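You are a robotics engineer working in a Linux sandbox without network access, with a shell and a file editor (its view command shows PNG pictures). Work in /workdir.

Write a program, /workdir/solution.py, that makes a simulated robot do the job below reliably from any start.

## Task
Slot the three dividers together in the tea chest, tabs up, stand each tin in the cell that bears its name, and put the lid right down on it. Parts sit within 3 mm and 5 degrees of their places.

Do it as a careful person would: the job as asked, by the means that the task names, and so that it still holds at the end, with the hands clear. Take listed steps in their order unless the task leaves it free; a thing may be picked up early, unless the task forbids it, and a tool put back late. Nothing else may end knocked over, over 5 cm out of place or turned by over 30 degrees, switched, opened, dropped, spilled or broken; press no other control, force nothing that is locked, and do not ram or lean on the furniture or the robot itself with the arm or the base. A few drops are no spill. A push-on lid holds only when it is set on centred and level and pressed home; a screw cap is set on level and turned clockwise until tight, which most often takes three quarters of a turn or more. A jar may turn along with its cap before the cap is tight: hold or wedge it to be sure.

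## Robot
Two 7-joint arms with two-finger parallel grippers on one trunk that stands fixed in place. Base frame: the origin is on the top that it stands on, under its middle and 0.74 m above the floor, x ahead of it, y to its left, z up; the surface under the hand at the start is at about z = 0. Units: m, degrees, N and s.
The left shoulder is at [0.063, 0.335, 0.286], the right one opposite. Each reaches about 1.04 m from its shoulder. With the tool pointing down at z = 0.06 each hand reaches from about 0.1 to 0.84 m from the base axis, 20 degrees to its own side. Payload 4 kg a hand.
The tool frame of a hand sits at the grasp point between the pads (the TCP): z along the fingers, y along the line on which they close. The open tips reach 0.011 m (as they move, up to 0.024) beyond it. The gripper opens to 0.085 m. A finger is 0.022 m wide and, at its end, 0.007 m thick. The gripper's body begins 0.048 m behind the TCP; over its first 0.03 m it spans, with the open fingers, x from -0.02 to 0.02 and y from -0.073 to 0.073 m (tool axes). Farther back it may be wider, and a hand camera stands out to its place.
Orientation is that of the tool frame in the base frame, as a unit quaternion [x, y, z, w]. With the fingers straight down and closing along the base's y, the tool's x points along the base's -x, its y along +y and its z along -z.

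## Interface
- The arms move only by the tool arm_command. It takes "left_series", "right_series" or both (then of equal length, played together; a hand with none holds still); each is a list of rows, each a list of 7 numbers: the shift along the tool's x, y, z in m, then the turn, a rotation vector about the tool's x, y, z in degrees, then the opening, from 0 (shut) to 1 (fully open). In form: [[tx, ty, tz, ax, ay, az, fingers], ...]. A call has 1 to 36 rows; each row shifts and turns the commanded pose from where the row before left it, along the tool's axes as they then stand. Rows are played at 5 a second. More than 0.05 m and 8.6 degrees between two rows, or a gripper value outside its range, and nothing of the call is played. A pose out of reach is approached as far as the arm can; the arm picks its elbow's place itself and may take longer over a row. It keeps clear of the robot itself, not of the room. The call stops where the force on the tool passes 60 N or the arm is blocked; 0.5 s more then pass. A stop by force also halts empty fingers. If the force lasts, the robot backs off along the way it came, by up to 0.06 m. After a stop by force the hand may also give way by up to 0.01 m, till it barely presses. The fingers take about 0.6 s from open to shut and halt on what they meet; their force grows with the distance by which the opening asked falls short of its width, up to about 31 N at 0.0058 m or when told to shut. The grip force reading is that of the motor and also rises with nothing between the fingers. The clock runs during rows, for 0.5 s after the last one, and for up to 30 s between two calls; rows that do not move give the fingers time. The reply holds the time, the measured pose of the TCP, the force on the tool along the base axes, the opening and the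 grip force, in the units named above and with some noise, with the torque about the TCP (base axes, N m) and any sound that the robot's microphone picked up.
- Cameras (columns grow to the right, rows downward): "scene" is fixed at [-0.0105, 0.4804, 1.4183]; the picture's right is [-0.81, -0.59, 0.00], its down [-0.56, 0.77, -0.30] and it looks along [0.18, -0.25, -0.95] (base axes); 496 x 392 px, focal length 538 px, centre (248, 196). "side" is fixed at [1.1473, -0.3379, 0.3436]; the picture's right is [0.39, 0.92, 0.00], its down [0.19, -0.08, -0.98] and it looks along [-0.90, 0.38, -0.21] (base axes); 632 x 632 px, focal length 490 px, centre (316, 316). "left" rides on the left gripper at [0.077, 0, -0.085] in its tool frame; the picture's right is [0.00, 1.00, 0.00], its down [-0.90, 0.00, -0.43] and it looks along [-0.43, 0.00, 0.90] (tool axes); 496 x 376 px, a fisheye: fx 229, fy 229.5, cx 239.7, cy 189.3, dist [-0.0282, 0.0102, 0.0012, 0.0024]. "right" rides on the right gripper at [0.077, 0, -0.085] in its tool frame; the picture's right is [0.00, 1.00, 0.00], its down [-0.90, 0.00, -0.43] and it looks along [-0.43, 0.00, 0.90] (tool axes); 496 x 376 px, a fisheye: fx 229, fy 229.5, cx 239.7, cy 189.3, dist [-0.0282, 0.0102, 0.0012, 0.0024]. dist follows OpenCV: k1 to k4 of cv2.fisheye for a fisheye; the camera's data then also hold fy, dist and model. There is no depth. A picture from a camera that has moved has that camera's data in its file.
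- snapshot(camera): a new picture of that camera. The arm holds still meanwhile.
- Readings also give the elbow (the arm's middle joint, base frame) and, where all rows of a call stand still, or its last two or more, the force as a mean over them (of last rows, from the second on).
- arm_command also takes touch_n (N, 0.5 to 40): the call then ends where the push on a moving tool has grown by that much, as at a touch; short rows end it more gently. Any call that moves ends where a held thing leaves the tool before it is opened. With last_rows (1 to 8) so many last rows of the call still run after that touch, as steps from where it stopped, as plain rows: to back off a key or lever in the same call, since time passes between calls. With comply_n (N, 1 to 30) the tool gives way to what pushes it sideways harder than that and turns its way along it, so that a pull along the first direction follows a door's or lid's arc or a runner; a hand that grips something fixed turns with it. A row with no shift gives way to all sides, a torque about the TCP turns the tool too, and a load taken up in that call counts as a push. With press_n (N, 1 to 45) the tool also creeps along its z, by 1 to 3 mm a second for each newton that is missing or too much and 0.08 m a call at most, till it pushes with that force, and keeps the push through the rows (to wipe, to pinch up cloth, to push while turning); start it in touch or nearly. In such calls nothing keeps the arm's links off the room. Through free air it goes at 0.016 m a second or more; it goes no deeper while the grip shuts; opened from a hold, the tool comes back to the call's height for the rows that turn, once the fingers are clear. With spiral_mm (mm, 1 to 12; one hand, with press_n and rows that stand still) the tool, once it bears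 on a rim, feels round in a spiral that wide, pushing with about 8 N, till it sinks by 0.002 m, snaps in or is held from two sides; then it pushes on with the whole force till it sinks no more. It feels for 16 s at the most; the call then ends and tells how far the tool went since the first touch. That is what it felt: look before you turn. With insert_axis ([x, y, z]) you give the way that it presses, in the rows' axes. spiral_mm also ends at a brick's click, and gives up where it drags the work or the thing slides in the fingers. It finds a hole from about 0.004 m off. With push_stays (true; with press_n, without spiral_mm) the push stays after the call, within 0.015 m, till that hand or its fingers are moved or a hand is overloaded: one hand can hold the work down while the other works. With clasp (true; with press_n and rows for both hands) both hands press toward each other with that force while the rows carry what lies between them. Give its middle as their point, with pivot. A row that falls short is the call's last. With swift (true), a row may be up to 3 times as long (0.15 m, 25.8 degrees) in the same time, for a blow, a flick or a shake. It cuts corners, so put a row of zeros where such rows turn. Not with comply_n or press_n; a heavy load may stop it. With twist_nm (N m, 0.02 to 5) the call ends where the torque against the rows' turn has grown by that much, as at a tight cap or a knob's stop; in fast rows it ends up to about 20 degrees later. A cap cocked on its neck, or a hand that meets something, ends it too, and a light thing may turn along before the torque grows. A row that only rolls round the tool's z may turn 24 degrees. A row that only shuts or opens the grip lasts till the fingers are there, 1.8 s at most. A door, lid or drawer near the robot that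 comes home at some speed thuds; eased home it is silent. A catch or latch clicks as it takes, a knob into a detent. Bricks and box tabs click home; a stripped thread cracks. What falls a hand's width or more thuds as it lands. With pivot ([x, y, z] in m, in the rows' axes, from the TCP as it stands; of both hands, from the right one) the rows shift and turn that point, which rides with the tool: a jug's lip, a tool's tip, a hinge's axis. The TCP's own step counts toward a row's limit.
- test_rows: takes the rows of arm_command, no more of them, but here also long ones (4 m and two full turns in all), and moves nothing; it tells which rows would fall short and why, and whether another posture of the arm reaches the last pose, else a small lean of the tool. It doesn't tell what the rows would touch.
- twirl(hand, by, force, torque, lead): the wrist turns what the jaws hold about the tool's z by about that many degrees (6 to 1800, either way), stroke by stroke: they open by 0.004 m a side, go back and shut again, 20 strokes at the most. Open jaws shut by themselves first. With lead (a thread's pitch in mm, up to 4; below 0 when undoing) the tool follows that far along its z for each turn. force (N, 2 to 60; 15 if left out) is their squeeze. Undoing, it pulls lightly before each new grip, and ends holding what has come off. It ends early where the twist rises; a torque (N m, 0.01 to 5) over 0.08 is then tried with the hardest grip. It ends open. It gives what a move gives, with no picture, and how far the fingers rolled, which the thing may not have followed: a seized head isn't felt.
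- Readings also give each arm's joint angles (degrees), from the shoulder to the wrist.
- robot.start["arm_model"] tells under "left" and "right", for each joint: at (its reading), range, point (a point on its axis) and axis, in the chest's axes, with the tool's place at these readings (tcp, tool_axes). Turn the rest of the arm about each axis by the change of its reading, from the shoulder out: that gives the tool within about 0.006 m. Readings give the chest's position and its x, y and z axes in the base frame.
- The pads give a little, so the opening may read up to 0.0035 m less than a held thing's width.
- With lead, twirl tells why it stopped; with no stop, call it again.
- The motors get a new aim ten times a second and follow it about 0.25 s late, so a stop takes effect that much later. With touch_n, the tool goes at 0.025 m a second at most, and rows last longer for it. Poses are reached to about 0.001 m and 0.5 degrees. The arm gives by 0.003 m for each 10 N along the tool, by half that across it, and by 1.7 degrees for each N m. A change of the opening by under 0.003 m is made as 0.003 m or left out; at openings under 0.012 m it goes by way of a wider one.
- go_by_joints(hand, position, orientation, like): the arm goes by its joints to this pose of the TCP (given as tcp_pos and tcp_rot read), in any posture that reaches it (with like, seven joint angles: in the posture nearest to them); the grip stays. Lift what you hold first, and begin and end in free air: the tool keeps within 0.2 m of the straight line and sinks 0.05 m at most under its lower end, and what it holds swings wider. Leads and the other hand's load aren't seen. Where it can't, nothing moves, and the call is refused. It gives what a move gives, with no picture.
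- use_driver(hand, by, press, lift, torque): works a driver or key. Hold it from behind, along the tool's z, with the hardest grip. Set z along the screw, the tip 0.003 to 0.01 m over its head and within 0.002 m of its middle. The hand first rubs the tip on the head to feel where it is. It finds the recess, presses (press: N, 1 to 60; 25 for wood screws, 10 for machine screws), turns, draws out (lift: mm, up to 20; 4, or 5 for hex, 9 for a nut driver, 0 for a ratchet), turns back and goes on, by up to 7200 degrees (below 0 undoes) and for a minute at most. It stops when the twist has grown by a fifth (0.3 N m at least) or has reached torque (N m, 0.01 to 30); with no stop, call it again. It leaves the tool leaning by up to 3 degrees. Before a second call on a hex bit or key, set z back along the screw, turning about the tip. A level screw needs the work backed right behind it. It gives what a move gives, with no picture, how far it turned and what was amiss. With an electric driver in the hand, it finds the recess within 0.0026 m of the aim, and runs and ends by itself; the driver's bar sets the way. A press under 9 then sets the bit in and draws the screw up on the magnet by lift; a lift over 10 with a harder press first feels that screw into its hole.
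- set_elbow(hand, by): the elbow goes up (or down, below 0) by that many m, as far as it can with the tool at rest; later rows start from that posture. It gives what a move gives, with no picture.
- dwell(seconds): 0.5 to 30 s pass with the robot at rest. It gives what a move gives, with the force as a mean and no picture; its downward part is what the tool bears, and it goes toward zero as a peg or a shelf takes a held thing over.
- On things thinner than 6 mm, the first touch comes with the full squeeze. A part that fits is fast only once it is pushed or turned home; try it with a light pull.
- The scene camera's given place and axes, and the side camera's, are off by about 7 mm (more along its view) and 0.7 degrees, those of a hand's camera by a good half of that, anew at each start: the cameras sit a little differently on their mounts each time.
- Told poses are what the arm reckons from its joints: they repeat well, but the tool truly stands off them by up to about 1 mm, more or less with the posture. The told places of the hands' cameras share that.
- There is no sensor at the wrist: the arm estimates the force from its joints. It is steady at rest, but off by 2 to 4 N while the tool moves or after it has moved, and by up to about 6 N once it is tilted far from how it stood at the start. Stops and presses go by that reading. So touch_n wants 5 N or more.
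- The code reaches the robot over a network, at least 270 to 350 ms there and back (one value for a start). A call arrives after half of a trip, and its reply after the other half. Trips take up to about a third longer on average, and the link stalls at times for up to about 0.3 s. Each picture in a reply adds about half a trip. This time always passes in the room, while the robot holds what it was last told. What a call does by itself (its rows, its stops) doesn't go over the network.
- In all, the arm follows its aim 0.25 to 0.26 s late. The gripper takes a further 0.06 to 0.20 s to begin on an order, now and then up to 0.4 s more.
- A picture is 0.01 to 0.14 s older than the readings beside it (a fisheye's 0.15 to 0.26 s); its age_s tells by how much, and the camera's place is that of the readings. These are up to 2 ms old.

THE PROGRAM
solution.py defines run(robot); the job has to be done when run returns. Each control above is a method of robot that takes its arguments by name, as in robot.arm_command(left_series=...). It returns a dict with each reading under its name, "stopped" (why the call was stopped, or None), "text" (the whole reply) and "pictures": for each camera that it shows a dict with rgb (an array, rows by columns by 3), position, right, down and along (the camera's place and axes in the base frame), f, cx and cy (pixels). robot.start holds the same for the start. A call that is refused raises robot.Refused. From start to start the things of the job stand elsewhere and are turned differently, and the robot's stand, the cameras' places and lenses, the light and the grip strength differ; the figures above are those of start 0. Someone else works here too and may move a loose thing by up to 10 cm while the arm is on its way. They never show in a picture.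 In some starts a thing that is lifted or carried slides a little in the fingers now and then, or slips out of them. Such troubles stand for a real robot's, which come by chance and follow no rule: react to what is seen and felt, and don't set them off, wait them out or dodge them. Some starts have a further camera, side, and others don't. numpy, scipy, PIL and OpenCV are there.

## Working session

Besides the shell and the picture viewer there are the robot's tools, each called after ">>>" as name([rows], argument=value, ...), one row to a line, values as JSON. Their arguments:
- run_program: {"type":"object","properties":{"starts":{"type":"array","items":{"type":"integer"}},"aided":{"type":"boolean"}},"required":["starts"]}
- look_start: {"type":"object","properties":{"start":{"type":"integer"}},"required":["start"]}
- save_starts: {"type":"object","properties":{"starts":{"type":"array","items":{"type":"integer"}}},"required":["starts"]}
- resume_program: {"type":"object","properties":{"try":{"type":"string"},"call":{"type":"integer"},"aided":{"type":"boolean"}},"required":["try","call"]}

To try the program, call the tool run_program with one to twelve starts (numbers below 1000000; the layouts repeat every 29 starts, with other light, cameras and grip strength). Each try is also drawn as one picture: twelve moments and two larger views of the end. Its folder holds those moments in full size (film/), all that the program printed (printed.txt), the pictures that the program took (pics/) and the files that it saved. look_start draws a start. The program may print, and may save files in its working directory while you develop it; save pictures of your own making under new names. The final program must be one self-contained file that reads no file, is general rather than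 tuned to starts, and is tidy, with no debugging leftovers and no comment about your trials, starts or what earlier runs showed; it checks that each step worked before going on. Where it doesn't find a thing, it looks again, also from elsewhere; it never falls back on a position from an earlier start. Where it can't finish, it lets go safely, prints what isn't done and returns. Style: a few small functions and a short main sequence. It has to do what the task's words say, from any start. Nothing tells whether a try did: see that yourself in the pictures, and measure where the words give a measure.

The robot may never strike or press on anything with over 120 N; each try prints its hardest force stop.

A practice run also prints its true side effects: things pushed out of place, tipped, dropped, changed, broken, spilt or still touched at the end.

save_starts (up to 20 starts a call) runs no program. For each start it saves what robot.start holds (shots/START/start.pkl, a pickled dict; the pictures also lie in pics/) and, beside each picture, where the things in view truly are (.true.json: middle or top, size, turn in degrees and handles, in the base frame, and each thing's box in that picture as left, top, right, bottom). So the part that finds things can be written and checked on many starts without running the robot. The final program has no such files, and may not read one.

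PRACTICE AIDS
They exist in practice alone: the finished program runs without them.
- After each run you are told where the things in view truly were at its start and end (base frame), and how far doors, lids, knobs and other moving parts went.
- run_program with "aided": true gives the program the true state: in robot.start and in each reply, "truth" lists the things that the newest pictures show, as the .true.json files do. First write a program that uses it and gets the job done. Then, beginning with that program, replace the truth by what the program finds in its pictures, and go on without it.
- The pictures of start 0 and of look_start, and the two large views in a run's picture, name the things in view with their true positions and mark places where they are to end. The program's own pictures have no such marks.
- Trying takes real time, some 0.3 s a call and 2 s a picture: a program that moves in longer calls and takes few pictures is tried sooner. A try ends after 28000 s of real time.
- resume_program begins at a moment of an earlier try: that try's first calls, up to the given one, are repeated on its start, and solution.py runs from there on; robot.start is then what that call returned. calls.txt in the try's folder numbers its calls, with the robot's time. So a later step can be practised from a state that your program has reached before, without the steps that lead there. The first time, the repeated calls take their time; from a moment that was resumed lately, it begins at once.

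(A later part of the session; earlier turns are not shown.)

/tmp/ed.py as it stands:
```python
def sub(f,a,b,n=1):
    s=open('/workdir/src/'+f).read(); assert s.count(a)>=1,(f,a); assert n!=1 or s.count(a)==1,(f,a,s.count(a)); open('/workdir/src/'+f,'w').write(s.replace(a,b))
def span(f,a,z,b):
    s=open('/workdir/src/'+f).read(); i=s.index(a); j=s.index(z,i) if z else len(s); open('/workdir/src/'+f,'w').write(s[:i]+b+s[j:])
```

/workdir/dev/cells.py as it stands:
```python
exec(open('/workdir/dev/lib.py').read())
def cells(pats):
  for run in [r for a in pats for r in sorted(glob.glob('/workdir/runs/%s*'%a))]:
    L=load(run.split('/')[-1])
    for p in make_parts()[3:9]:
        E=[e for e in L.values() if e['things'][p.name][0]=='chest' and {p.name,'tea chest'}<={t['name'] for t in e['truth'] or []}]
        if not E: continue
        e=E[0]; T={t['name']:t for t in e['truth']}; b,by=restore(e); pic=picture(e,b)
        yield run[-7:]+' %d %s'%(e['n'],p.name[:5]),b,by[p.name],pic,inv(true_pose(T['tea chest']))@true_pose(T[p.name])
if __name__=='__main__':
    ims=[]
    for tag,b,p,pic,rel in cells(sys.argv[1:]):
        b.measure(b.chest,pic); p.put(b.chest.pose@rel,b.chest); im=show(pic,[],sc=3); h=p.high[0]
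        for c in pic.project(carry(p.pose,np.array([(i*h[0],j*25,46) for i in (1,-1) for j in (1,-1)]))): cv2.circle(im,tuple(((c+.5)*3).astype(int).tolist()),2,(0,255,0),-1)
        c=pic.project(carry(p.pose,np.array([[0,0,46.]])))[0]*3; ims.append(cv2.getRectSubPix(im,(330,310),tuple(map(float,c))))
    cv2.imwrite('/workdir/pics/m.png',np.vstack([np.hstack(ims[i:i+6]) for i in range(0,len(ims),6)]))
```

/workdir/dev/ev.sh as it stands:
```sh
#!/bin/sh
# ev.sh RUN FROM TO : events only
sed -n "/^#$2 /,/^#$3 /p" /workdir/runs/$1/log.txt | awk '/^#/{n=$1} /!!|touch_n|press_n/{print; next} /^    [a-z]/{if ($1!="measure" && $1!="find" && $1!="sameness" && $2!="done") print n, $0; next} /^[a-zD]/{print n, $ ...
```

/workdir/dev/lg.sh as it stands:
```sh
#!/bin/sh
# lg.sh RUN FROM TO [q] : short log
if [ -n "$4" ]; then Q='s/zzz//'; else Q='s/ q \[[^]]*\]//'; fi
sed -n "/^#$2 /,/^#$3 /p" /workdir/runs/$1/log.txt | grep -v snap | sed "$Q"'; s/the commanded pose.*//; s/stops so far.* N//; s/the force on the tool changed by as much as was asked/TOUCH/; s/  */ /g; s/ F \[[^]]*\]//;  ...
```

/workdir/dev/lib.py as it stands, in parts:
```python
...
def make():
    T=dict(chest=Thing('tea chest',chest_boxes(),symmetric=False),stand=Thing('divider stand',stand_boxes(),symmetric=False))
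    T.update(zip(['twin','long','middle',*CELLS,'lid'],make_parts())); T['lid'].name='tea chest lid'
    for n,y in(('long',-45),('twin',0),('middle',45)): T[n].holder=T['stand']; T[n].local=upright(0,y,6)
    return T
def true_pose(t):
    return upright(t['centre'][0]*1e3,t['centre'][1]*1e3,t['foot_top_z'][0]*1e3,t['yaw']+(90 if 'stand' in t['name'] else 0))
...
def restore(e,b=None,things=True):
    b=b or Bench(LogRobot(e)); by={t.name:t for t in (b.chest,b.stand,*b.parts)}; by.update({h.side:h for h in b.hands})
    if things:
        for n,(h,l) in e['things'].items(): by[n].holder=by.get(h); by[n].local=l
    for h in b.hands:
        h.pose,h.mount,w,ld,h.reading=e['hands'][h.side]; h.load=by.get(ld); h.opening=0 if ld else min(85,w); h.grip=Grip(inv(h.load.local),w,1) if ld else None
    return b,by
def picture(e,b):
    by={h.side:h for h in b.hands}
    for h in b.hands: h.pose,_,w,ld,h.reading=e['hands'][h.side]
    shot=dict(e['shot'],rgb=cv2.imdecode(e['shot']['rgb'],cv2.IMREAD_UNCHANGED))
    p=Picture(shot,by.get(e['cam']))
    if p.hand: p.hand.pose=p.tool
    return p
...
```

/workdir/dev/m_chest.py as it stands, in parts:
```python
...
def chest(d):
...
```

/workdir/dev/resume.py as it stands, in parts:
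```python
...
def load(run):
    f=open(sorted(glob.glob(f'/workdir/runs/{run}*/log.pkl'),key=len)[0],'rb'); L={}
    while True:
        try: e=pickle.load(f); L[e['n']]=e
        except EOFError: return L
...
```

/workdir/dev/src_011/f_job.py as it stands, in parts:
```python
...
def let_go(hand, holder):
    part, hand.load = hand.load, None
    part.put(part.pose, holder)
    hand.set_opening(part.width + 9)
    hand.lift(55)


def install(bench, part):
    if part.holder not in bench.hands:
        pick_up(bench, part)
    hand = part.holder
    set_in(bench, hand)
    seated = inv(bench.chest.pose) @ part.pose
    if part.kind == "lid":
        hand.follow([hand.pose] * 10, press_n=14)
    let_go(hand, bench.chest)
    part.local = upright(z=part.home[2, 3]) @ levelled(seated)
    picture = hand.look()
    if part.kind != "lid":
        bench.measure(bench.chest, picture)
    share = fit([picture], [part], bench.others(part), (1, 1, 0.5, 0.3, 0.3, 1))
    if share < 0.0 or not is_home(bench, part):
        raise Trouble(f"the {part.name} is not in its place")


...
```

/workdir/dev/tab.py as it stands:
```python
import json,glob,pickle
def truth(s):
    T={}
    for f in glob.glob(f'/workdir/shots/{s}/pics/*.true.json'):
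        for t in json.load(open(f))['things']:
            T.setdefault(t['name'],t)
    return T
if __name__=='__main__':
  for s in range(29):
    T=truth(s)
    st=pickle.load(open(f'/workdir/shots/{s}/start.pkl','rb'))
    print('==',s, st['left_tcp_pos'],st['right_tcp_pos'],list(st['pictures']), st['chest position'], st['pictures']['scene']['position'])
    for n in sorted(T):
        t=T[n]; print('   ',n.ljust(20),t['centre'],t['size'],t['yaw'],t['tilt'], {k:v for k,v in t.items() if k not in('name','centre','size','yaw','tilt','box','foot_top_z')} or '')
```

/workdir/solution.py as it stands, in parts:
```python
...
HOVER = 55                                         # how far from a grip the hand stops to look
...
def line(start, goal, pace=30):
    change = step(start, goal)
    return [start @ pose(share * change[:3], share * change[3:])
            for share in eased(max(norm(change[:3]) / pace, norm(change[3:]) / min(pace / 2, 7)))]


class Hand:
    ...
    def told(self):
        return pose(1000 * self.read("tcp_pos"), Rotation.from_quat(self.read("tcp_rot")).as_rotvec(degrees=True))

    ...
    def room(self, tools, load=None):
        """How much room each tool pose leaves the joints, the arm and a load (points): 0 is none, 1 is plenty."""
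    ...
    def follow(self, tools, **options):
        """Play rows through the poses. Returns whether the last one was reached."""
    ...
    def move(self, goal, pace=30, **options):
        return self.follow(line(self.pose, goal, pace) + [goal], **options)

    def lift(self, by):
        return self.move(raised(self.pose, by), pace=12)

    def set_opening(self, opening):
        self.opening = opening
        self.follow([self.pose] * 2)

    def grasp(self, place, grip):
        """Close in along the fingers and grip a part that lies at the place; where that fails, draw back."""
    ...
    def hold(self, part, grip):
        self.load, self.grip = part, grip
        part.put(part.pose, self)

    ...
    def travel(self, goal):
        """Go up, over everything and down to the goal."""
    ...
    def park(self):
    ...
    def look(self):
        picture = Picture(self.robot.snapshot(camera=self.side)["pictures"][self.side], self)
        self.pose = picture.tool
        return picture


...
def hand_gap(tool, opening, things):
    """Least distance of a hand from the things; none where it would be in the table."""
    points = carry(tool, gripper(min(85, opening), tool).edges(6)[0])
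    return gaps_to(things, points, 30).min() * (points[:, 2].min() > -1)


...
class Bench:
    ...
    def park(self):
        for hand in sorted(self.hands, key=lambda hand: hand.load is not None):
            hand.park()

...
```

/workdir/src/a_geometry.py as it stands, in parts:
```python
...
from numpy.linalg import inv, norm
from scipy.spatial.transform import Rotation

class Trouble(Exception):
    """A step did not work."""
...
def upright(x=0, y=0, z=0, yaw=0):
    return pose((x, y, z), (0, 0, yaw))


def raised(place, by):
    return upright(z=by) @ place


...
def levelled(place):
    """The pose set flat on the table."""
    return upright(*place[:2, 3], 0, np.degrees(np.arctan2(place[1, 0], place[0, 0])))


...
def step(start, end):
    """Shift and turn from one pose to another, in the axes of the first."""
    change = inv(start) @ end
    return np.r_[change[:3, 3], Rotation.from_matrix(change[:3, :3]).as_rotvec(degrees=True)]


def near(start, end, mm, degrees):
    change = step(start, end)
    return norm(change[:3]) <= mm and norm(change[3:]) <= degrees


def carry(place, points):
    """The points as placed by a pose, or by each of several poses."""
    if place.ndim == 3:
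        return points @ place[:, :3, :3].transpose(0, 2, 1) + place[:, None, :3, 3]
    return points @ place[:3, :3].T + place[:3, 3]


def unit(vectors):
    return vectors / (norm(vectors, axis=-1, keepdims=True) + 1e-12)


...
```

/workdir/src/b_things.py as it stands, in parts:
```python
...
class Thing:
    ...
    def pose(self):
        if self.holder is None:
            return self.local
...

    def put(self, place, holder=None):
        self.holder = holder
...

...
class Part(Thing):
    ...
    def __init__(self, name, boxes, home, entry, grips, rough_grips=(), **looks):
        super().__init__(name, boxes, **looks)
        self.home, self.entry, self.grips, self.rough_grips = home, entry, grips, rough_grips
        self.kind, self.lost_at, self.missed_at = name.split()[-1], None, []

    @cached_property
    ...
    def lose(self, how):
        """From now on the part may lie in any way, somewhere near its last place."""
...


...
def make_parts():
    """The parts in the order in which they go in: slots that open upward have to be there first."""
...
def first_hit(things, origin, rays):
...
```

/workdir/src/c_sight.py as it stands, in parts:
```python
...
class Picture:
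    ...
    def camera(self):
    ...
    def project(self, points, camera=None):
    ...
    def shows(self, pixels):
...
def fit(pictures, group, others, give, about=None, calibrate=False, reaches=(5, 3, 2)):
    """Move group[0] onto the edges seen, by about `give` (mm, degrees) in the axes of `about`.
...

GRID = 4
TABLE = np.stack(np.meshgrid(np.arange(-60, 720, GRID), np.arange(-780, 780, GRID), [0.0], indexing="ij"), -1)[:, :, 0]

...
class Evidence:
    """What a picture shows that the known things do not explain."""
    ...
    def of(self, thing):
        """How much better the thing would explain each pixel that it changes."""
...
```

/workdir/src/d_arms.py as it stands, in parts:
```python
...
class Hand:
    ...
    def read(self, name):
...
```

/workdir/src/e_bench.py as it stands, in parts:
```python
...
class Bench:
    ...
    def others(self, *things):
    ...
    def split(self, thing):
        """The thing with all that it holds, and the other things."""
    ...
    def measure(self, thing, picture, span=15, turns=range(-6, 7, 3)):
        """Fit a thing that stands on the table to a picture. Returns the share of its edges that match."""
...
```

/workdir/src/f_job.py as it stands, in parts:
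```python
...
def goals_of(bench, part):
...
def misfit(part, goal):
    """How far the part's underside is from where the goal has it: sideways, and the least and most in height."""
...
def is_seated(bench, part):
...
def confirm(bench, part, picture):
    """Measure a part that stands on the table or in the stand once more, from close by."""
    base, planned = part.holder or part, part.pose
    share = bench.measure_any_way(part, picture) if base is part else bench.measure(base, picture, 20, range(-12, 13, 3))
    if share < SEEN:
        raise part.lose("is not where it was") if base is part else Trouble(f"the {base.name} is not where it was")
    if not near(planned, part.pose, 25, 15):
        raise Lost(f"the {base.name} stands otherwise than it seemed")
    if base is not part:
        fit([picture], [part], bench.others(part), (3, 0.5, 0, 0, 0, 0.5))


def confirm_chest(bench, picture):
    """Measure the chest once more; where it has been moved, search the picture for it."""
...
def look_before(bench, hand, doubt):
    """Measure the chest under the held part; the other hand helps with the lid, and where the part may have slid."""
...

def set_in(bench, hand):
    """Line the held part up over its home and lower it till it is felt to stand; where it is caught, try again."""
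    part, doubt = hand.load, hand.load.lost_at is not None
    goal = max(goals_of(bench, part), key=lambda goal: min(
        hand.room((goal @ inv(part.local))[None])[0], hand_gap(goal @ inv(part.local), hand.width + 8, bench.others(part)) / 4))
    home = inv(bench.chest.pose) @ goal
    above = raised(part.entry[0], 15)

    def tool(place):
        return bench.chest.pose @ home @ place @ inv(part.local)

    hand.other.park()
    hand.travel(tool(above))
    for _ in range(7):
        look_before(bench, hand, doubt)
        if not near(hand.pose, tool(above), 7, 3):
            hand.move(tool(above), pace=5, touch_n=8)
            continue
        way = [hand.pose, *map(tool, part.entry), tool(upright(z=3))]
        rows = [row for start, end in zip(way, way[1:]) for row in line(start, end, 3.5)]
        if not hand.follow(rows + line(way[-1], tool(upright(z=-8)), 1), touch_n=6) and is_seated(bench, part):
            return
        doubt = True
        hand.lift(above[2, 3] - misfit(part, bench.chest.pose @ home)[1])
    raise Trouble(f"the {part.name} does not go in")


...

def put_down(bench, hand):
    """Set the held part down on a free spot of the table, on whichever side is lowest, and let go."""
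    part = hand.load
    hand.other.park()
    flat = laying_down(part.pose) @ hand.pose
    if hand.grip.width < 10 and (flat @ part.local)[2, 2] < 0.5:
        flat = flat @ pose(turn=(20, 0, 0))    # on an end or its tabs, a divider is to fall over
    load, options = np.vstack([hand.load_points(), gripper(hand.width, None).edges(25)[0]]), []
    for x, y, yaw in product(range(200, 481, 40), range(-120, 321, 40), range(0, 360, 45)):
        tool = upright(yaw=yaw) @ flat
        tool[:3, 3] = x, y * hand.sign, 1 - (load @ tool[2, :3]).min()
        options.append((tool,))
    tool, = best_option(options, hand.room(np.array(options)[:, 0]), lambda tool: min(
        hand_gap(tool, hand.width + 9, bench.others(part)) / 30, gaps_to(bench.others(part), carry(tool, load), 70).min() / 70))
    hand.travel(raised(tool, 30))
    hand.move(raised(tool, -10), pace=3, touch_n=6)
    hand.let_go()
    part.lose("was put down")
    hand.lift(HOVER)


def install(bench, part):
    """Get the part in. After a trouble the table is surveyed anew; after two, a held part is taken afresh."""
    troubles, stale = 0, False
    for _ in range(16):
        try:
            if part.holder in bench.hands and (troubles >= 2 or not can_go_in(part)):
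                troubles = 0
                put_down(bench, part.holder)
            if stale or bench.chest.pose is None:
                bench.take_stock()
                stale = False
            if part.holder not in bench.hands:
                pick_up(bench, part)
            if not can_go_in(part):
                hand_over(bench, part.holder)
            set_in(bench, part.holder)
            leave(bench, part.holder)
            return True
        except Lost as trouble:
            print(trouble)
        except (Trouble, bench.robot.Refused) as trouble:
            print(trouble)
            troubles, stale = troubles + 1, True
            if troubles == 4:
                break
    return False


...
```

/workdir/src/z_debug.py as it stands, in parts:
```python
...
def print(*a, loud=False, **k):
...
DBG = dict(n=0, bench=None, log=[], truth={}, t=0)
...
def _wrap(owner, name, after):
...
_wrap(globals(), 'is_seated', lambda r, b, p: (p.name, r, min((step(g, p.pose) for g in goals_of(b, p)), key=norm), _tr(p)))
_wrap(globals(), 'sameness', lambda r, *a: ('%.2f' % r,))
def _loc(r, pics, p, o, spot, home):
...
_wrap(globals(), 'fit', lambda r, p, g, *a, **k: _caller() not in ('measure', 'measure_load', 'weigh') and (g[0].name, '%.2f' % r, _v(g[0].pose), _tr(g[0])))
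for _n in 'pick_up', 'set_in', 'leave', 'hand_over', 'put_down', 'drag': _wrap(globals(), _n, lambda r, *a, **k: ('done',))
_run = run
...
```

View /workdir/pics/m.png

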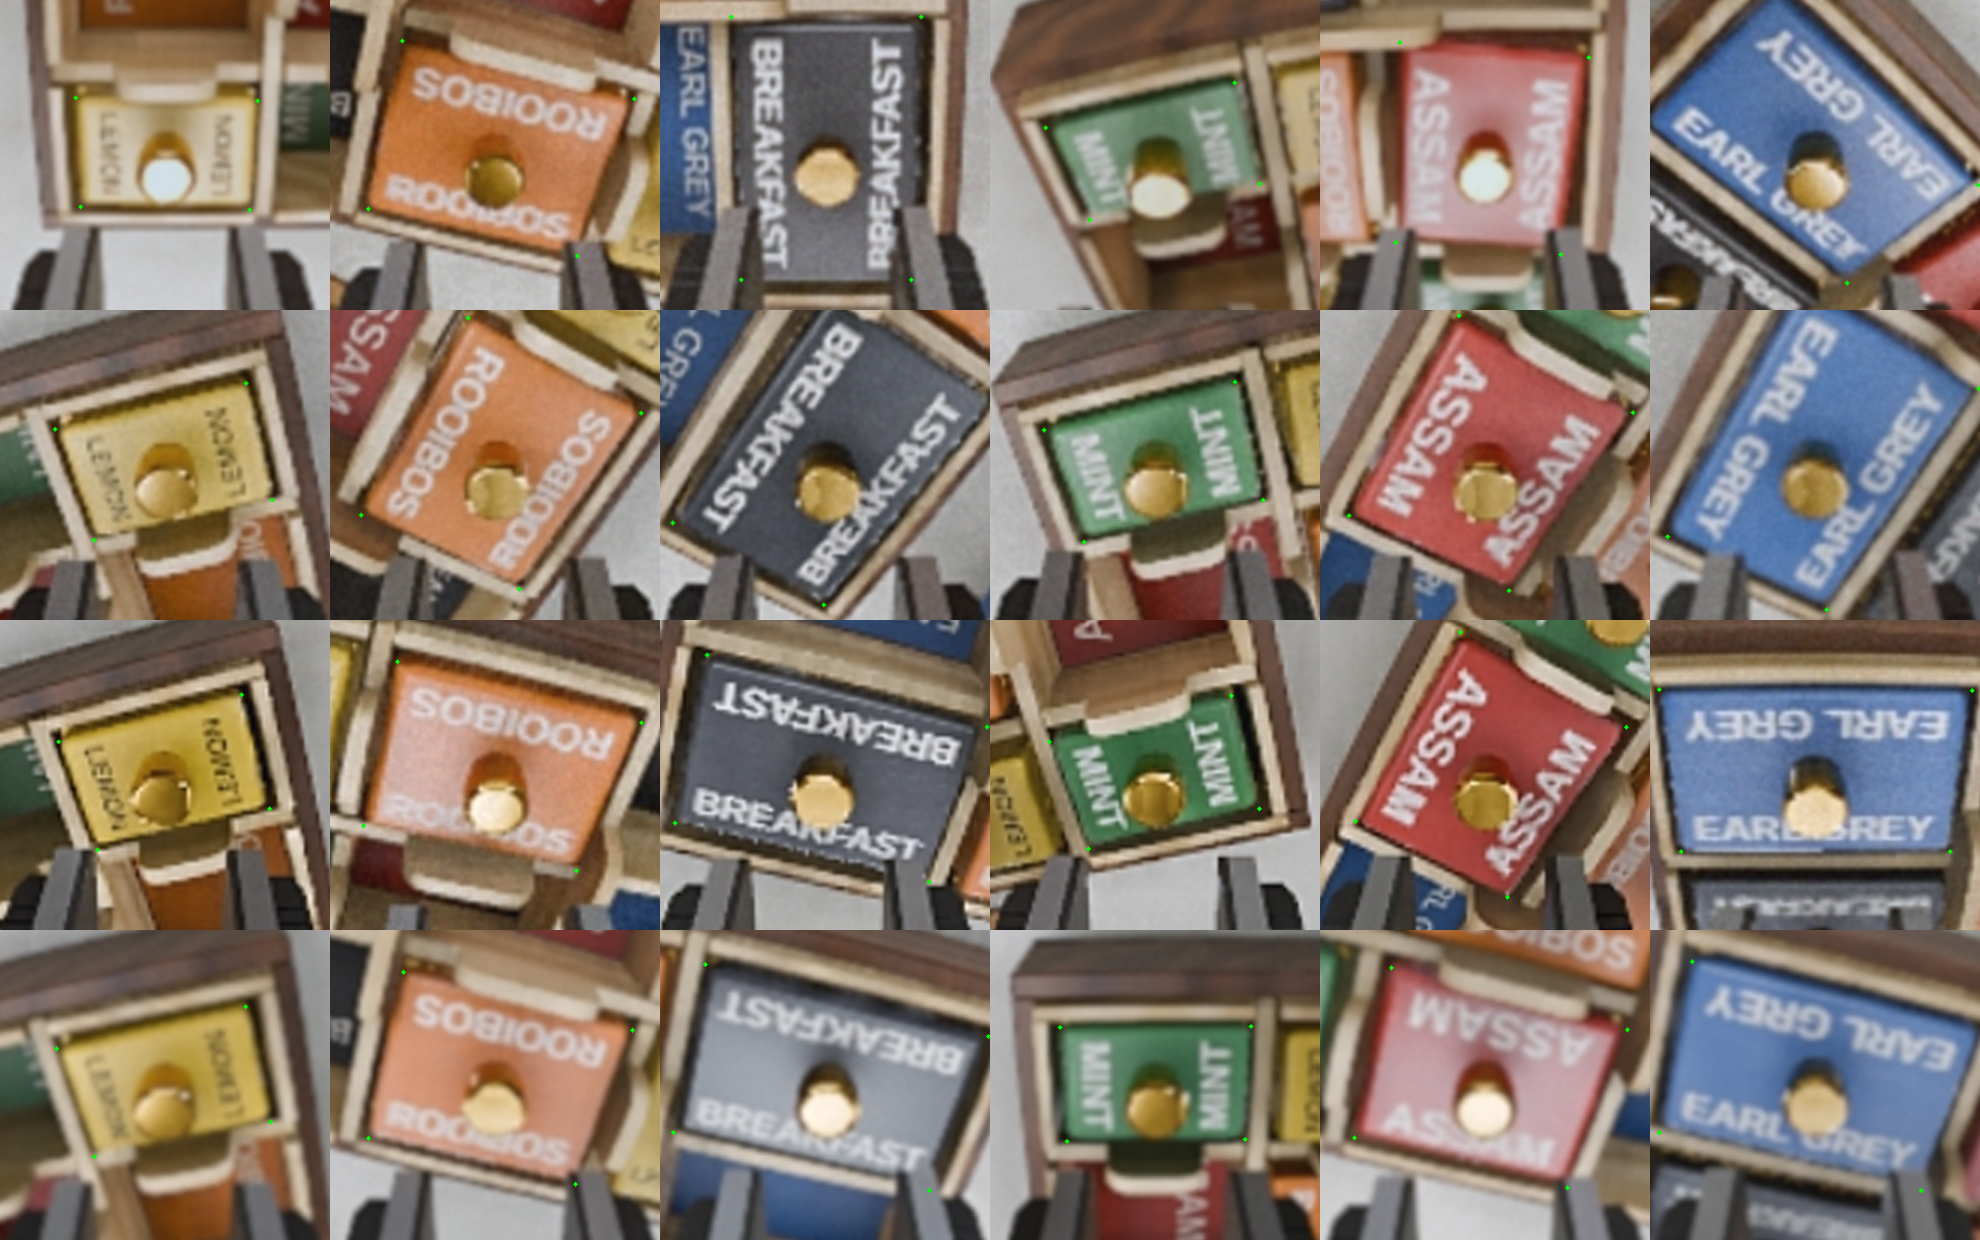

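```bash
cd /workdir; cat > dev/t_read.py <<'EOF'
exec(open('/workdir/dev/cells.py').read().split("if __name__")[0])
from scipy.signal import fftconvolve
import os
def read_top(picture, tin, others, margin=2.5):
    steps = np.arange(-80, 81) / 2
    spots = np.array(list(product(steps, steps, [tin.high[0, 2]])))
    eye, points = picture.camera[:3, 3], carry(tin.pose, spots)
    seen = (abs(spots[:, :2]) < tin.high[0, :2] - margin).all(1)
    seen[seen] = first_hit([tin, *others, *picture.fingers], eye, unit(points[seen] - eye))[0] > norm(points[seen] - eye, axis=1) - 0.5
    pixels = np.float32(picture.project(points)).reshape(161, 161, 2)
    ink = cv2.remap(picture.detail, pixels, None, cv2.INTER_LINEAR) * cv2.erode(np.uint8(seen).reshape(161, 161), np.ones((3, 3)))
    match = fftconvolve(ink, ink)[140:181, 140:181] / (ink ** 2).sum()
    shift = (np.array(np.unravel_index(match.argmax(), match.shape)) - 20) / 4
    def crisp(yaw):
        t=cv2.warpAffine(ink, cv2.getRotationMatrix2D((80,80),-yaw,1),(161,161))
        return (t.sum(0) ** 2).sum() + (t.sum(1) ** 2).sum()
    yaw = max(np.arange(-8, 8.1, 0.5), key=crisp)
    tin.put(tin.pose @ upright(*shift, 0, yaw), tin.holder)
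    return match.max()
if __name__=='__main__':
  C=list(cells(sys.argv[1:]))
  for c in C: c[1].measure(c[1].chest,c[3])
  for margin in 1.5,3:
    A=[]; dice=np.random.default_rng(0)
    for tag,b,p,pic,rel in C:
      for k in range(2):
        p.put(b.chest.pose@p.home@upright(*dice.normal(0,.8*k,2),0,dice.normal(0,2*k)),b.chest); m=read_top(pic,p,b.others(p),margin)
        d=(inv(p.home)@p.local)[:2,3]-(inv(p.home)@rel)[:2,3]; a=(step(rel,p.local)[5]+90)%180-90; rt=(inv(b.chest.pose)@pic.tool)[:2,:2].T@d; A.append((*rt,a,m))
        if norm(d)>1.7 or abs(a)>2 or m<.3: print('  ',tag,k,rt.round(1),'%.1f deg  %.2f'%(a,m))
    A=np.array(A); print(margin,'mean',A.mean(0),'sd',A.std(0),'min',A[:,3].min())
EOF
export OMP_NUM_THREADS=1 OPENBLAS_NUM_THREADS=1; timeout 570 python dev/t_read.py 016 015_start11 015_start12
```

```text
   start58 131 rooib 1 [-0.8  2.1] 0.1 deg  0.33
   start59 97 lemon 1 [-0.6 -0.2] 2.0 deg  0.72
   start60 141 lemon 1 [-0.  -0.1] 2.9 deg  0.76
   start60 242 assam 0 [0.7 0.1] 2.5 deg  0.70
   start60 242 assam 1 [0.6 0.1] 2.5 deg  0.68
   start62 111 lemon 1 [-0.8  0.3] 3.2 deg  0.77
   start63 117 lemon 1 [-0.1  0.2] 2.0 deg  0.71
   start65 213 earl  1 [-0.9 -0.5] -2.0 deg  0.70
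1.5 mean [-0.28 -0.07  0.21  0.62] sd [0.48 0.51 0.85 0.11] min 0.32766541838645935
   start59 97 lemon 1 [-0.6 -0.2] 2.0 deg  0.68
   start60 141 lemon 1 [-0.  -0.1] 2.9 deg  0.72
   start60 242 assam 0 [0.7 0.1] 5.0 deg  0.69
   start60 242 assam 1 [0.6 0.1] 7.0 deg  0.71
   start62 111 lemon 1 [-1.   0.3] 3.2 deg  0.77
   start63 117 lemon 1 [-0.1  0.2] 2.0 deg  0.68
   start65 175 mint  1 [-0.4 -0.5] -2.0 deg  0.54
   start65 213 earl  1 [-0.9 -0.5] -2.0 deg  0.67
   start11 148 lemon 1 [-0.5 -0.2] 2.5 deg  0.49
   start11 185 rooib 1 [-1.  -1.5] 0.2 deg  0.40
   start12 283 assam 1 [0.  0.4] -2.8 deg  0.46
3 mean [-0.3  -0.1   0.22  0.65] sd [0.48 0.49 1.21 0.11] min 0.3878884017467499
```

```bash
cd /workdir; python - <<'EOF'
s=open('dev/t_read.py').read()
i=s.index('    def crisp(yaw):'); j=s.index('    yaw = max(')
s=s[:i]+'''    def crisp(yaw):
        ways = np.array([upright(yaw=yaw + quarter)[:3, 0] for quarter in (0, 90)])
        waves = np.exp(1j * (spots[seen] @ ways.T)[..., None] * WAVES)
        return (abs(np.tensordot(ink.ravel()[seen], waves, 1)) ** 2).sum()
'''+s[j:]
s=s.replace('for margin in 1.5,3:','for margin,WAVES in (2.5,np.arange(.3,2,.1)),(4,np.arange(.3,2,.1)),(2.5,np.arange(.3,1.2,.1)):')
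open('dev/t_read.py','w').write(s)
EOF
export OMP_NUM_THREADS=1 OPENBLAS_NUM_THREADS=1; timeout 570 python dev/t_read.py 016 015_start11 015_start12
```

```text
   start60 242 assam 0 [0.7 0.1] 3.5 deg  0.70
   start60 242 assam 1 [0.6 0.1] 3.5 deg  0.70
   start64 147 mint  0 [-0.3 -0.1] 4.0 deg  0.67
   start65 175 mint  0 [-0.6 -0.4] -2.5 deg  0.56
   start65 175 mint  1 [-0.4 -0.5] -2.0 deg  0.52
2.5 mean [-0.29 -0.09  0.19  0.64] sd [0.47 0.48 0.94 0.11] min 0.3719618618488312
   start58 164 mint  1 [-0.4 -0.4] 5.2 deg  0.55
   start60 141 lemon 1 [-0.  -0.1] 2.4 deg  0.69
   start60 242 assam 0 [0.7 0.1] 4.5 deg  0.66
   start60 242 assam 1 [0.6 0.1] 6.0 deg  0.69
   start64 147 mint  0 [-0.3 -0.1] 5.0 deg  0.68
   start65 175 mint  0 [-0.6 -0.4] -2.5 deg  0.63
   start65 175 mint  1 [-0.4 -0.5] -2.5 deg  0.54
   start11 185 rooib 1 [-1.5 -1.7] 0.7 deg  0.31
   start12 283 assam 1 [-0.   0.1] -2.3 deg  0.42
4 mean [-0.3  -0.11  0.2   0.65] sd [0.48 0.5  1.22 0.11] min 0.306243360042572
   start58 113 lemon 1 [-0.  -0.4] 2.7 deg  0.77
   start58 164 mint  1 [-0.4 -0.4] 2.2 deg  0.56
   start59 97 lemon 1 [-0.6 -0.2] 2.0 deg  0.69
   start60 141 lemon 1 [-0.  -0.1] 2.4 deg  0.74
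   start60 188 mint  0 [-0.6  0.7] -2.5 deg  0.68
   start60 242 assam 0 [0.7 0.1] 3.5 deg  0.70
   start60 242 assam 1 [0.6 0.1] 3.5 deg  0.70
   start61 148 mint  0 [-0.4  0.8] 6.0 deg  0.77
   start62 111 lemon 1 [-1.   0.3] 2.7 deg  0.77
   start63 117 lemon 1 [-0.1  0.2] 3.0 deg  0.69
   start64 147 mint  0 [-0.3 -0.1] 7.0 deg  0.67
   start64 147 mint  1 [-0.4  0. ] 4.7 deg  0.41
   start65 175 mint  0 [-0.6 -0.4] -2.5 deg  0.56
   start65 175 mint  1 [-0.4 -0.5] -2.5 deg  0.52
   start12 246 mint  0 [-0.3  0.5] 4.5 deg  0.48
   start12 246 mint  1 [-0.3  0.4] 3.5 deg  0.43
2.5 mean [-0.29 -0.09  0.38  0.64] sd [0.47 0.48 1.44 0.11] min 0.3719618618488312
```

```bash
cd /workdir; cat > dev/t_read.py <<'EOF'
exec(open('/workdir/dev/lib.py').read())
from scipy.signal import fftconvolve
def lettering(picture, tin, others, yaws=(0,)):
    steps = np.arange(-80, 81) / 2
    spots = np.array(list(product(steps, steps, [tin.high[0, 2]])))
    eye, points = picture.camera[:3, 3], carry(tin.pose, spots)
    seen = (abs(spots[:, :2]) < tin.high[0, :2] - 2.5).all(1)
    seen[seen] = first_hit([tin, *others, *picture.fingers], eye, unit(points[seen] - eye))[0] > norm(points[seen] - eye, axis=1) - 0.5
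    pixels = np.float32(picture.project(points)).reshape(161, 161, 2)
    return cv2.remap(picture.detail, pixels, None, cv2.INTER_LINEAR) * cv2.erode(np.uint8(seen).reshape(161, 161), np.ones((3, 3)))
def read_top(picture, tin, others, before):
    ink = lettering(picture, tin, others)
    def match(other): return fftconvolve(ink, other)[140:181, 140:181] / (norm(ink) * norm(other) + 1e-9)
    def alike(yaw): return match(cv2.warpAffine(before, cv2.getRotationMatrix2D((80, 80), 180 + yaw, 1), before.shape)).max()
    shift = (np.array(np.unravel_index(match(ink).argmax(), (41, 41))) - 20) / 4
    yaw = max(np.arange(-8.25, 9, 0.5), key=alike)
    tin.put(tin.pose @ upright(*shift, 0, yaw), tin.holder)
    return match(ink).max(), alike(yaw)
A=[]
for run in [r for a in sys.argv[1:] for r in sorted(glob.glob('/workdir/runs/%s*'%a))]:
    L=load(run.split('/')[-1])
    for p in make_parts()[3:9]:
        E=[e for e in L.values() if e['things'][p.name][0]=='chest' and {p.name,'tea chest'}<={t['name'] for t in e['truth'] or []}]
        if not E: continue
        e=E[0]; T={t['name']:t for t in e['truth']}; b,by=restore(e); pic=picture(e,b); p=by[p.name]; rel=inv(true_pose(T['tea chest']))@true_pose(T[p.name])
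        local=inv(raised(pic.tool,-55))@p.pose
        e0=[q for q in L.values() if q['n']<e['n'] and q['cam']==e['cam']][-1]; b0,by0=restore(e0); pic0=picture(e0,b0); q=by0[p.name]
        q.put(pic0.tool@local); before=lettering(pic0,q,[])
        be=(step(rel,p.local)[5]+90)%180-90
        b.measure(b.chest,pic); m,al=read_top(pic,p,b.others(p),before)
        d=(inv(p.home)@p.local)[:2,3]-(inv(p.home)@rel)[:2,3]; a=(step(rel,p.local)[5]+90)%180-90; rt=(inv(b.chest.pose)@pic.tool)[:2,:2].T@d; A.append((*rt,a,be,m,al))
        if norm(d)>1.5 or abs(a)>1.5 or abs(be)>1.5 or m<.35 or al<.3: print('  ',run[-7:],e['n'],p.name,rt.round(1),'%.1f deg (believed %.1f)  %.2f %.2f'%(a,be,m,al))
A=np.array(A); print('mean',A.mean(0),'sd',A.std(0),'min',A[:,4:].min(0))
EOF
export OMP_NUM_THREADS=1 OPENBLAS_NUM_THREADS=1; timeout 570 python dev/t_read.py 016 015_start11 015_start12 015_start9
```

```text
   start59 97 lemon tin [-0.4  0. ] -2.3 deg (believed -1.1)  0.73 0.34
   start59 163 mint tin [-0.6 -0.1] -0.7 deg (believed 0.1)  0.76 0.23
   start60 141 lemon tin [ 0.4 -0.1] 0.1 deg (believed 0.8)  0.75 0.30
   start60 242 assam tin [0.9 0.2] -0.4 deg (believed 4.9)  0.70 0.34
   start61 148 mint tin [-0.3  1. ] -1.8 deg (believed -1.1)  0.74 0.32
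   start62 111 lemon tin [-0.7  0.2] 1.6 deg (believed 0.8)  0.76 0.31
   start62 143 breakfast tin [-0.5  0.6] 1.5 deg (believed 0.8)  0.71 0.50
   start62 158 mint tin [-0.2 -1. ] 2.3 deg (believed 1.0)  0.80 0.35
   start63 171 mint tin [-0.1 -0.1] -1.2 deg (believed 0.0)  0.61 0.27
   start64 147 mint tin [-0.2 -0.1] -1.8 deg (believed -1.0)  0.69 0.40
   start11 148 lemon tin [-0.4 -0.3] -4.8 deg (believed 1.0)  0.67 0.16
   start11 368 earl grey tin [-0.1 -0.4] 2.0 deg (believed 1.7)  0.73 0.56
   start12 246 mint tin [-0.2  0.3] -1.1 deg (believed -0.3)  0.53 0.29
   _start9 132 lemon tin [ 0.3 -0.4] 0.7 deg (believed -0.0)  0.68 0.23
mean [-0.25 -0.08 -0.01  0.24  0.68  0.46] sd [0.46 0.48 1.09 0.86 0.09 0.11] min [0.46 0.16]
```

```bash
cd /workdir; dev/lg.sh 016_start65 106 116 | cut -c1-170; dev/ev.sh 016_start65 116 130; grep "find rooibos" runs/016_start65/log.txt;  echo; dev/ev.sh 016_start62 82 104; grep "find lemon" runs/016_start62/log.txt
```

```text
#106 t365 L arm 18 [400. 499.9 271.6] w25.2 
#107 t367 L arm 2 [400. 499.6 271.6] w85.3 
#108 t374 R arm 28 [ 400.3 -501.2 270.1] w85.3 
 choose_grip rooibos tin left 16 [267.9 6.49 73.22 -0.76 -0.01 -9.87 0. ] 
#109 t379 L arm 13 [283.8 355.1 128.4] w32.0 
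#111 t382 L arm 4 [279.1 354.9 107.2] w32.0 
#112 t385 L arm 12 [273.5 354.4 72.4] w32.0 {'touch_n': 8} 
#113 t387 L arm 2 [273.7 354.5 72.5] w0.0 
#114 t388 L arm 2 [273.7 354.5 72.5] w32.0 
#115 t391 L arm 8 [282.4 355.4 127.3] w32.0 
 TROUBLE in pick_up the rooibos tin was missed by the fingers
the rooibos tin was missed by the fingers
#116 t393 L arm 8 [300.5 353.6 171.4] w32.0 
#124 locate rooibos tin [2.1 0.8] centre [183.5 378.9 31.] up [-0. 0. 1.] x [-0.0 1. 0.] true [184. 378.] z0 yaw 92.0 tilt 0 
#126 choose_grip rooibos tin left 16 [244.3 19.3 74.3 -2.6 0. -20. -0.] 
#129 t447 L arm 12 [190.2 380. 75.] w32.4 {'touch_n': 8} 
    find rooibos tin [270.61 354.64  -0.33  -0.1   -0.1   95.73] true [271. 353.] z0 yaw 96.0 tilt 0 (0.9s)

#82 of middle EVIDENCE 2.5 137 
#82 is_seated middle True [-0.2 -0.0 0. 0. -0. 0.] true [316. -21.] z10 yaw 8.0 tilt 0 
#84 choose_grip lemon tin left 16 [514.1 -23.1 72.3 93.5 0.0 -0. -0.] 
#86 the lemon tin is not where it was
#95 locate lemon tin [2.0 0.7] centre [474.2 95.8 31.] up [-0. 0. 1.] x [0.4 0.8 -0.] true [475. 96.] z0 yaw -118.0 tilt 0 
#97 choose_grip lemon tin left 16 [475.9 -29.4 72. 91.2 0. -0. -0.] 
#100 t378 L arm 12 [475. 94.6 73.] w32.0 {'touch_n': 8} 
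#102 fit lemon tin 0.5 [474.9 95.4 -0. 0. 0. 61.7] true [476. 95.] z0 yaw -118.0 tilt 0 
    find lemon tin [532.79 128.31   0.33   0.     0.01  70.43] true [527. 130.] z0 yaw -110.0 tilt 0 (0.8s)
```

```bash
cd /workdir; cat > /tmp/e.py <<'EOF'
exec(open('/workdir/dev/ed.py').read())
sub('a_geometry.py','from scipy.spatial','from scipy.signal import fftconvolve\nfrom scipy.spatial')
sub('b_things.py','''        self.kind, self.lost_at, self.missed_at = name.split()[-1], None, []
''','''        self.kind, self.lost_at, self.missed_at, self.lettering = name.split()[-1], None, [], None
''')
sub('c_sight.py','''GRID = 4
''','''def lettering(picture, tin, others):
    """The print on a tin's top as seen from straight above, in steps of half a mm; nothing where it is hidden."""
    steps = np.arange(-80, 81) / 2
    spots = np.array(list(product(steps, steps, [tin.high[0, 2]])))
    eye, points = picture.camera[:3, 3], carry(tin.pose, spots)
    seen = (abs(spots[:, :2]) < tin.high[0, :2] - 2.5).all(1)
    sights = points[seen] - eye
    seen[seen] = first_hit([tin, *others, *picture.fingers], eye, unit(sights))[0] > norm(sights, axis=1) - 0.5
    ink = cv2.remap(picture.detail, np.float32(picture.project(points)).reshape(161, 161, 2), None, cv2.INTER_LINEAR)
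    return ink * cv2.erode(np.uint8(seen).reshape(161, 161), np.ones((3, 3)))


def read_name(picture, tin, others):
    """Measure a tin by its name, which reads the same after a half turn. Returns whether the name shows."""
    ink = lettering(picture, tin, others)

    def matches(other, yaw=0):
        other = cv2.warpAffine(other, cv2.getRotationMatrix2D((80, 80), yaw, 1), other.shape)
        return fftconvolve(ink, other)[136:185, 136:185] / (norm(ink) * norm(other) + 1e-9)

    own = matches(ink)
    turns = [] if tin.lettering is None else [(matches(tin.lettering, yaw).max(), yaw) for yaw in np.arange(-8.25, 9, 0.5)]
    shift = (np.array(np.unravel_index(own.argmax(), own.shape)) - 24) / 4
    tin.put(tin.pose @ upright(*shift, 0, max([(0.3, 0), *turns])[1]), tin.holder)
    return own.max() > 0.25


GRID = 4
''')
sub('f_job.py','''    if base is not part:
        fit([picture], [part], bench.others(part), (3, 0.5, 0, 0, 0, 0.5))
''','''    if part.kind == "tin":
        part.lettering = lettering(picture, part, bench.others(part))
    elif base is not part:
        fit([picture], [part], bench.others(part), (3, 0.5, 0, 0, 0, 0.5))
''')
span('f_job.py','def set_in(','def put_down(','''def lower(hand, goal):
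    """Take the held part the last bit down to its goal. Returns whether it was felt to meet something."""
    if hand.load.kind == "tin":
        hand.pose = hand.told()
    above, below = (raised(goal, by) @ inv(hand.load.local) for by in (3, -8))
    return not hand.follow(line(hand.pose, above, 1) + line(above, below, 1), touch_n=6)


def set_in(bench, hand):
    """Line the held part up over its home and lower it till it is felt to stand; where it is caught, try again."""
    part, doubt = hand.load, hand.load.lost_at is not None
    goal = max(goals_of(bench, part), key=lambda goal: min(
        hand.room((goal @ inv(part.local))[None])[0], hand_gap(goal @ inv(part.local), hand.width + 8, bench.others(part)) / 4))
    home = inv(bench.chest.pose) @ goal
    above = raised(part.entry[0], 15)

    def tool(place):
        return bench.chest.pose @ home @ place @ inv(part.local)

    hand.other.park()
    hand.travel(tool(above))
    for _ in range(7):
        look_before(bench, hand, doubt)
        if not near(hand.pose, tool(above), 7, 3):
            hand.move(tool(above), pace=5, touch_n=8)
            continue
        way = [hand.pose, *map(tool, part.entry), tool(upright(z=5))]
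        rows = [row for start, end in zip(way, way[1:]) for row in line(start, end, 3.5)]
        if hand.follow(rows, touch_n=6) and lower(hand, bench.chest.pose @ home) and is_seated(bench, part):
            return
        doubt = True
        hand.lift(above[2, 3] - misfit(part, bench.chest.pose @ home)[1])
    raise Trouble(f"the {part.name} does not go in")


def leave(bench, hand):
    """Let go of the seated part, and see that it stays in its place."""
    part, chest = hand.load, bench.chest
    seated = inv(chest.pose) @ part.pose
    if part.kind == "lid":
        hand.follow([hand.pose] * 10, press_n=14)
    hand.let_go()
    part.put(chest.pose @ raised(levelled(seated), part.home[2, 3]), chest)
    hand.lift(HOVER)
    picture, others = hand.look(), bench.others(part)
    if part.kind == "lid":
        fit([picture], [part], others, (1, 1, 0.5, 0.3, 0.3, 1))
    else:
        confirm_chest(bench, picture)
    if part.kind == "tin":
        seen = read_name(picture, part, others)
    else:
        gains = Evidence(picture, others).of(part)
        seen = gains.sum() > -1.2 * (len(gains) + 1) and is_seated(bench, part)
    if not seen:
        raise part.lose("is not seen in its place")


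def centre(bench, hand, tin):
    """Take a tin by its knob again and shift it, till it stands in the middle of its cell."""
    for limits in (1.7, 3), (2, 3), (2.3, 3.5), (2.6, 4):
        goal = min(goals_of(bench, tin), key=lambda goal: norm(step(goal, tin.pose)))
        if near(goal, tin.pose, *limits):
            return
        hand.set_opening(hand.grip.width + 16)
        if not hand.grasp(tin.pose, hand.grip):
            break
        hand.pose = hand.told()
        hand.hold(tin, hand.grip)
        hand.lift(3)
        lower(hand, goal)
        leave(bench, hand)
    raise tin.lose("does not stand in the middle of its cell")


''')
sub('f_job.py','''            set_in(bench, part.holder)
            leave(bench, part.holder)
''','''            hand = part.holder
            set_in(bench, hand)
            leave(bench, hand)
            if part.kind == "tin":
                centre(bench, hand, part)
''')
sub('z_debug.py',"_wrap(globals(), 'sameness'","""def _rel(p):
    t, c = DBG['truth'].get(p.name), DBG['truth'].get('tea chest')
    if not t or not c: return ''
    P = lambda t: upright(t['centre'][0] * 1e3, t['centre'][1] * 1e3, 0, t['yaw'])
    return 'true', (inv(P(c) @ p.home) @ P(t))[:2, 3], (t['yaw'] - c['yaw'] + 45) % 90 - 45
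_wrap(globals(), 'read_name', lambda r, pic, p, o: (p.name, r, (inv(p.home) @ p.local)[:2, 3], '%.1f' % ((np.degrees(np.arctan2(p.local[1, 0], p.local[0, 0])) + 45) % 90 - 45), *_rel(p)))
_wrap(globals(), 'sameness'""")
sub('z_debug.py',"for _n in 'pick_up', ","for _n in 'centre', 'pick_up', ")
EOF
python /tmp/e.py; dev/build.sh; sed -i 's/for limits in (1.7, 3), (2, 3)/for limits in (0.9, 1.5), (2, 3)/' solution.py
```

```text
1598 solution.py
```

>>> run_program(starts=[66,67,68,69], aided=true)

```text
start 66: the program ran to its end; ended at 824 s after 256 calls; force stops 0; side effects: none; picture: runs/017_start66/film.png
truly, at the start (base frame, m): tea chest middle [0.316, -0.029, 0.027], turned 145.0 degrees; mint tin middle [0.177, 0.328, 0.031], turned -57.0 degrees; assam tin middle [0.476, 0.312, 0.031], turned 90.0 degrees; earl grey tin middle [0.124, 0.15, 0.031], turned 158.0 degrees; lemon tin middle [0.338, 0.183, 0.031], turned 53.0 degrees; rooibos tin middle [0.296, 0.306, 0.031], turned -122.0 degrees; breakfast tin middle [0.282, 0.492, 0.031], turned 3.0 degrees; twin tab divider middle [0.367, -0.277, 0.035], turned 179.0 degrees; long divider middle [0.368, -0.232, 0.035], turned 179.0 degrees; middle tab divider middle [0.367, -0.322, 0.035], turned 179.0 degrees; tea chest lid middle [0.277, -0.505, 0.028], turned -149.0 degrees; divider stand middle [0.367, -0.277, 0.011], turned 89.0 degrees
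truly, at the end (base frame, m): tea chest middle [0.316, -0.029, 0.027], turned 145.0 degrees; mint tin middle [0.4, -0.049, 0.041], turned -36.0 degrees; assam tin middle [0.352, -0.015, 0.041], turned 145.0 degrees; earl grey tin middle [0.287, 0.03, 0.041], turned 145.0 degrees; lemon tin middle [0.365, -0.099, 0.041], turned 144.0 degrees; rooibos tin middle [0.317, -0.065, 0.041], turned -35.0 degrees; breakfast tin middle [0.251, -0.019, 0.041], turned 145.0 degrees; twin tab divider middle [0.363, -0.062, 0.039], turned -125.0 degrees; long divider middle [0.316, -0.029, 0.039], turned 145.0 degrees; middle tab divider middle [0.303, -0.019, 0.039], turned -125.0 degrees; tea chest lid middle [0.317, -0.029, 0.074], turned -35.0 degrees; divider stand middle [0.367, -0.276, 0.011], turned 90.0 degrees; mug middle [0.01, 0.5, 0.048], turned -140.0 degrees
#87 t306 the lemon tin stands otherwise than it seemed
#96 t341 the lemon tin slipped out of the fingers

start 67: the program ran to its end; ended at 1121 s after 360 calls; force stops 0; side effects: none; picture: runs/017_start67/film.png
truly, at the start (base frame, m): tea chest middle [0.27, -0.057, 0.027], turned -151.0 degrees; mint tin middle [0.416, -0.432, 0.031], turned -97.0 degrees; assam tin middle [0.296, -0.363, 0.031], turned -81.0 degrees; earl grey tin middle [0.498, -0.238, 0.031], turned -174.0 degrees; lemon tin middle [0.329, -0.218, 0.031], turned 117.0 degrees; rooibos tin middle [0.431, -0.357, 0.031], turned -79.0 degrees; breakfast tin middle [0.198, -0.371, 0.031], turned -70.0 degrees; twin tab divider middle [0.385, 0.159, 0.035], turned -23.0 degrees; long divider middle [0.367, 0.117, 0.035], turned -23.0 degrees; middle tab divider middle [0.402, 0.2, 0.035], turned -23.0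 degrees; tea chest lid middle [0.249, 0.356, 0.028], turned 12.0 degrees; divider stand middle [0.385, 0.159, 0.011], turned -113.0 degrees; mug middle [0.59, -0.6, 0.048], turned 40.0 degrees
truly, at the end (base frame, m): tea chest middle [0.27, -0.056, 0.027], turned -151.0 degrees; mint tin middle [0.324, 0.009, 0.041], turned 29.0 degrees; assam tin middle [0.274, -0.019, 0.041], turned 30.0 degrees; earl grey tin middle [0.203, -0.058, 0.041], turned 29.0 degrees; lemon tin middle [0.355, -0.044, 0.041], turned 28.0 degrees; rooibos tin middle [0.303, -0.072, 0.041], turned 30.0 degrees; breakfast tin middle [0.233, -0.111, 0.041], turned -152.0 degrees; twin tab divider middle [0.32, -0.028, 0.039], turned -61.0 degrees; long divider middle [0.27, -0.056, 0.039], turned -151.0 degrees; middle tab divider middle [0.256, -0.063, 0.039], turned -61.0 degrees; tea chest lid middle [0.27, -0.056, 0.074], turned -151.0 degrees; mug middle [0.59, 0.5, 0.048], turned 40.0 degrees; mug middle [0.59, -0.6, 0.048], turned 40.0 degrees; divider stand middle [0.385, 0.159, 0.011], turned -113.0 degrees
#73 t238 the middle tab divider slipped out of the fingers
#109 t364 the lemon tin slipped out of the fingers
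#127 t444 the lemon tin was missed by the fingers
#201 t659 the breakfast tin slipped out of the fingers
#246 t793 the mint tin slipped out of the fingers

start 68: the program ran to its end; ended at 905 s after 286 calls; force stops 0; side effects: none; picture: runs/017_start68/film.png
truly, at the start (base frame, m): tea chest middle [0.207, -0.029, 0.027], turned -179.0 degrees; mint tin middle [0.161, 0.392, 0.031], turned 67.0 degrees; assam tin middle [0.499, 0.094, 0.031], turned -72.0 degrees; earl grey tin middle [0.265, 0.148, 0.031], turned 172.0 degrees; lemon tin middle [0.373, 0.055, 0.031], turned 48.0 degrees; rooibos tin middle [0.177, 0.254, 0.031], turned -156.0 degrees; breakfast tin middle [0.329, 0.347, 0.031], turned 77.0 degrees; twin tab divider middle [0.282, -0.307, 0.035], turned 170.0 degrees; long divider middle [0.29, -0.263, 0.035], turned 170.0 degrees; middle tab divider middle [0.275, -0.352, 0.035], turned 170.0 degrees; tea chest lid middle [0.244, -0.522, 0.028], turned -33.0 degrees; divider stand middle [0.282, -0.307, 0.011], turned 80.0 degrees
truly, at the end (base frame, m): tea chest middle [0.207, -0.029, 0.027], turned -179.0 degrees; mint tin middle [0.288, 0.002, 0.041], turned -1.0 degrees; assam tin middle [0.229, 0.002, 0.041], turned 0.0 degrees; earl grey tin middle [0.149, 0.001, 0.041], turned -179.0 degrees; lemon tin middle [0.288, -0.058, 0.041], turned 0.0 degrees; rooibos tin middle [0.228, -0.058, 0.041], turned 1.0 degrees; breakfast tin middle [0.148, -0.06, 0.041], turned 1.0 degrees; twin tab divider middle [0.265, -0.028, 0.039], turned -89.0 degrees; long divider middle [0.207, -0.029, 0.039], turned -179.0 degrees; middle tab divider middle [0.192, -0.029, 0.039], turned -90.0 degrees; tea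 chest lid middle [0.207, -0.028, 0.074], turned 1.0 degrees; divider stand middle [0.282, -0.307, 0.011], turned 80.0 degrees; mug middle [0.01, 0.5, 0.048], turned -140.0 degrees
#98 t335 the lemon tin slipped out of the fingers
#116 t412 the lemon tin slipped out of the fingers

start 69: the program ran to its end; ended at 870 s after 277 calls; force stops 0; side effects: none; picture: runs/017_start69/film.png
truly, at the start (base frame, m): tea chest middle [0.349, 0.006, 0.027], turned 77.0 degrees; mint tin middle [0.335, 0.295, 0.031], turned 171.0 degrees; assam tin middle [0.288, 0.189, 0.031], turned -178.0 degrees; earl grey tin middle [0.186, 0.105, 0.031], turned 4.0 degrees; lemon tin middle [0.371, 0.19, 0.031], turned 98.0 degrees; rooibos tin middle [0.045, 0.193, 0.031], turned -161.0 degrees; breakfast tin middle [0.515, 0.276, 0.031], turned -139.0 degrees; twin tab divider middle [0.248, -0.228, 0.035], turned 163.0 degrees; long divider middle [0.261, -0.185, 0.035], turned 163.0 degrees; middle tab divider middle [0.235, -0.272, 0.035], turned 163.0 degrees; tea chest lid middle [0.27, -0.455, 0.028], turned -50.0 degrees; divider stand middle [0.248, -0.228, 0.011], turned 73.0 degrees
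truly, at the end (base frame, m): tea chest middle [0.349, 0.006, 0.027], turned 77.0 degrees; mint tin middle [0.36, -0.079, 0.041], turned -103.0 degrees; assam tin middle [0.374, -0.021, 0.041], turned -103.0 degrees; earl grey tin middle [0.391, 0.056, 0.041], turned 77.0 degrees; lemon tin middle [0.301, -0.065, 0.041], turned 78.0 degrees; rooibos tin middle [0.315, -0.008, 0.041], turned -103.0 degrees; breakfast tin middle [0.332, 0.07, 0.041], turned -103.0 degrees; twin tab divider middle [0.336, -0.05, 0.039], turned 167.0 degrees; long divider middle [0.348, 0.006, 0.039], turned 77.0 degrees; middle tab divider middle [0.352, 0.021, 0.039], turned 167.0 degrees; tea chest lid middle [0.349, 0.007, 0.074], turned -103.0 degrees; mug middle [0.06, -0.55, 0.048], turned -140.0 degrees; mug middle [0.06, 0.55, 0.048], turned -140.0 degrees; divider stand middle [0.248, -0.229, 0.011], turned 73.0 degrees
#91 t322 the lemon tin slipped out of the fingers
```

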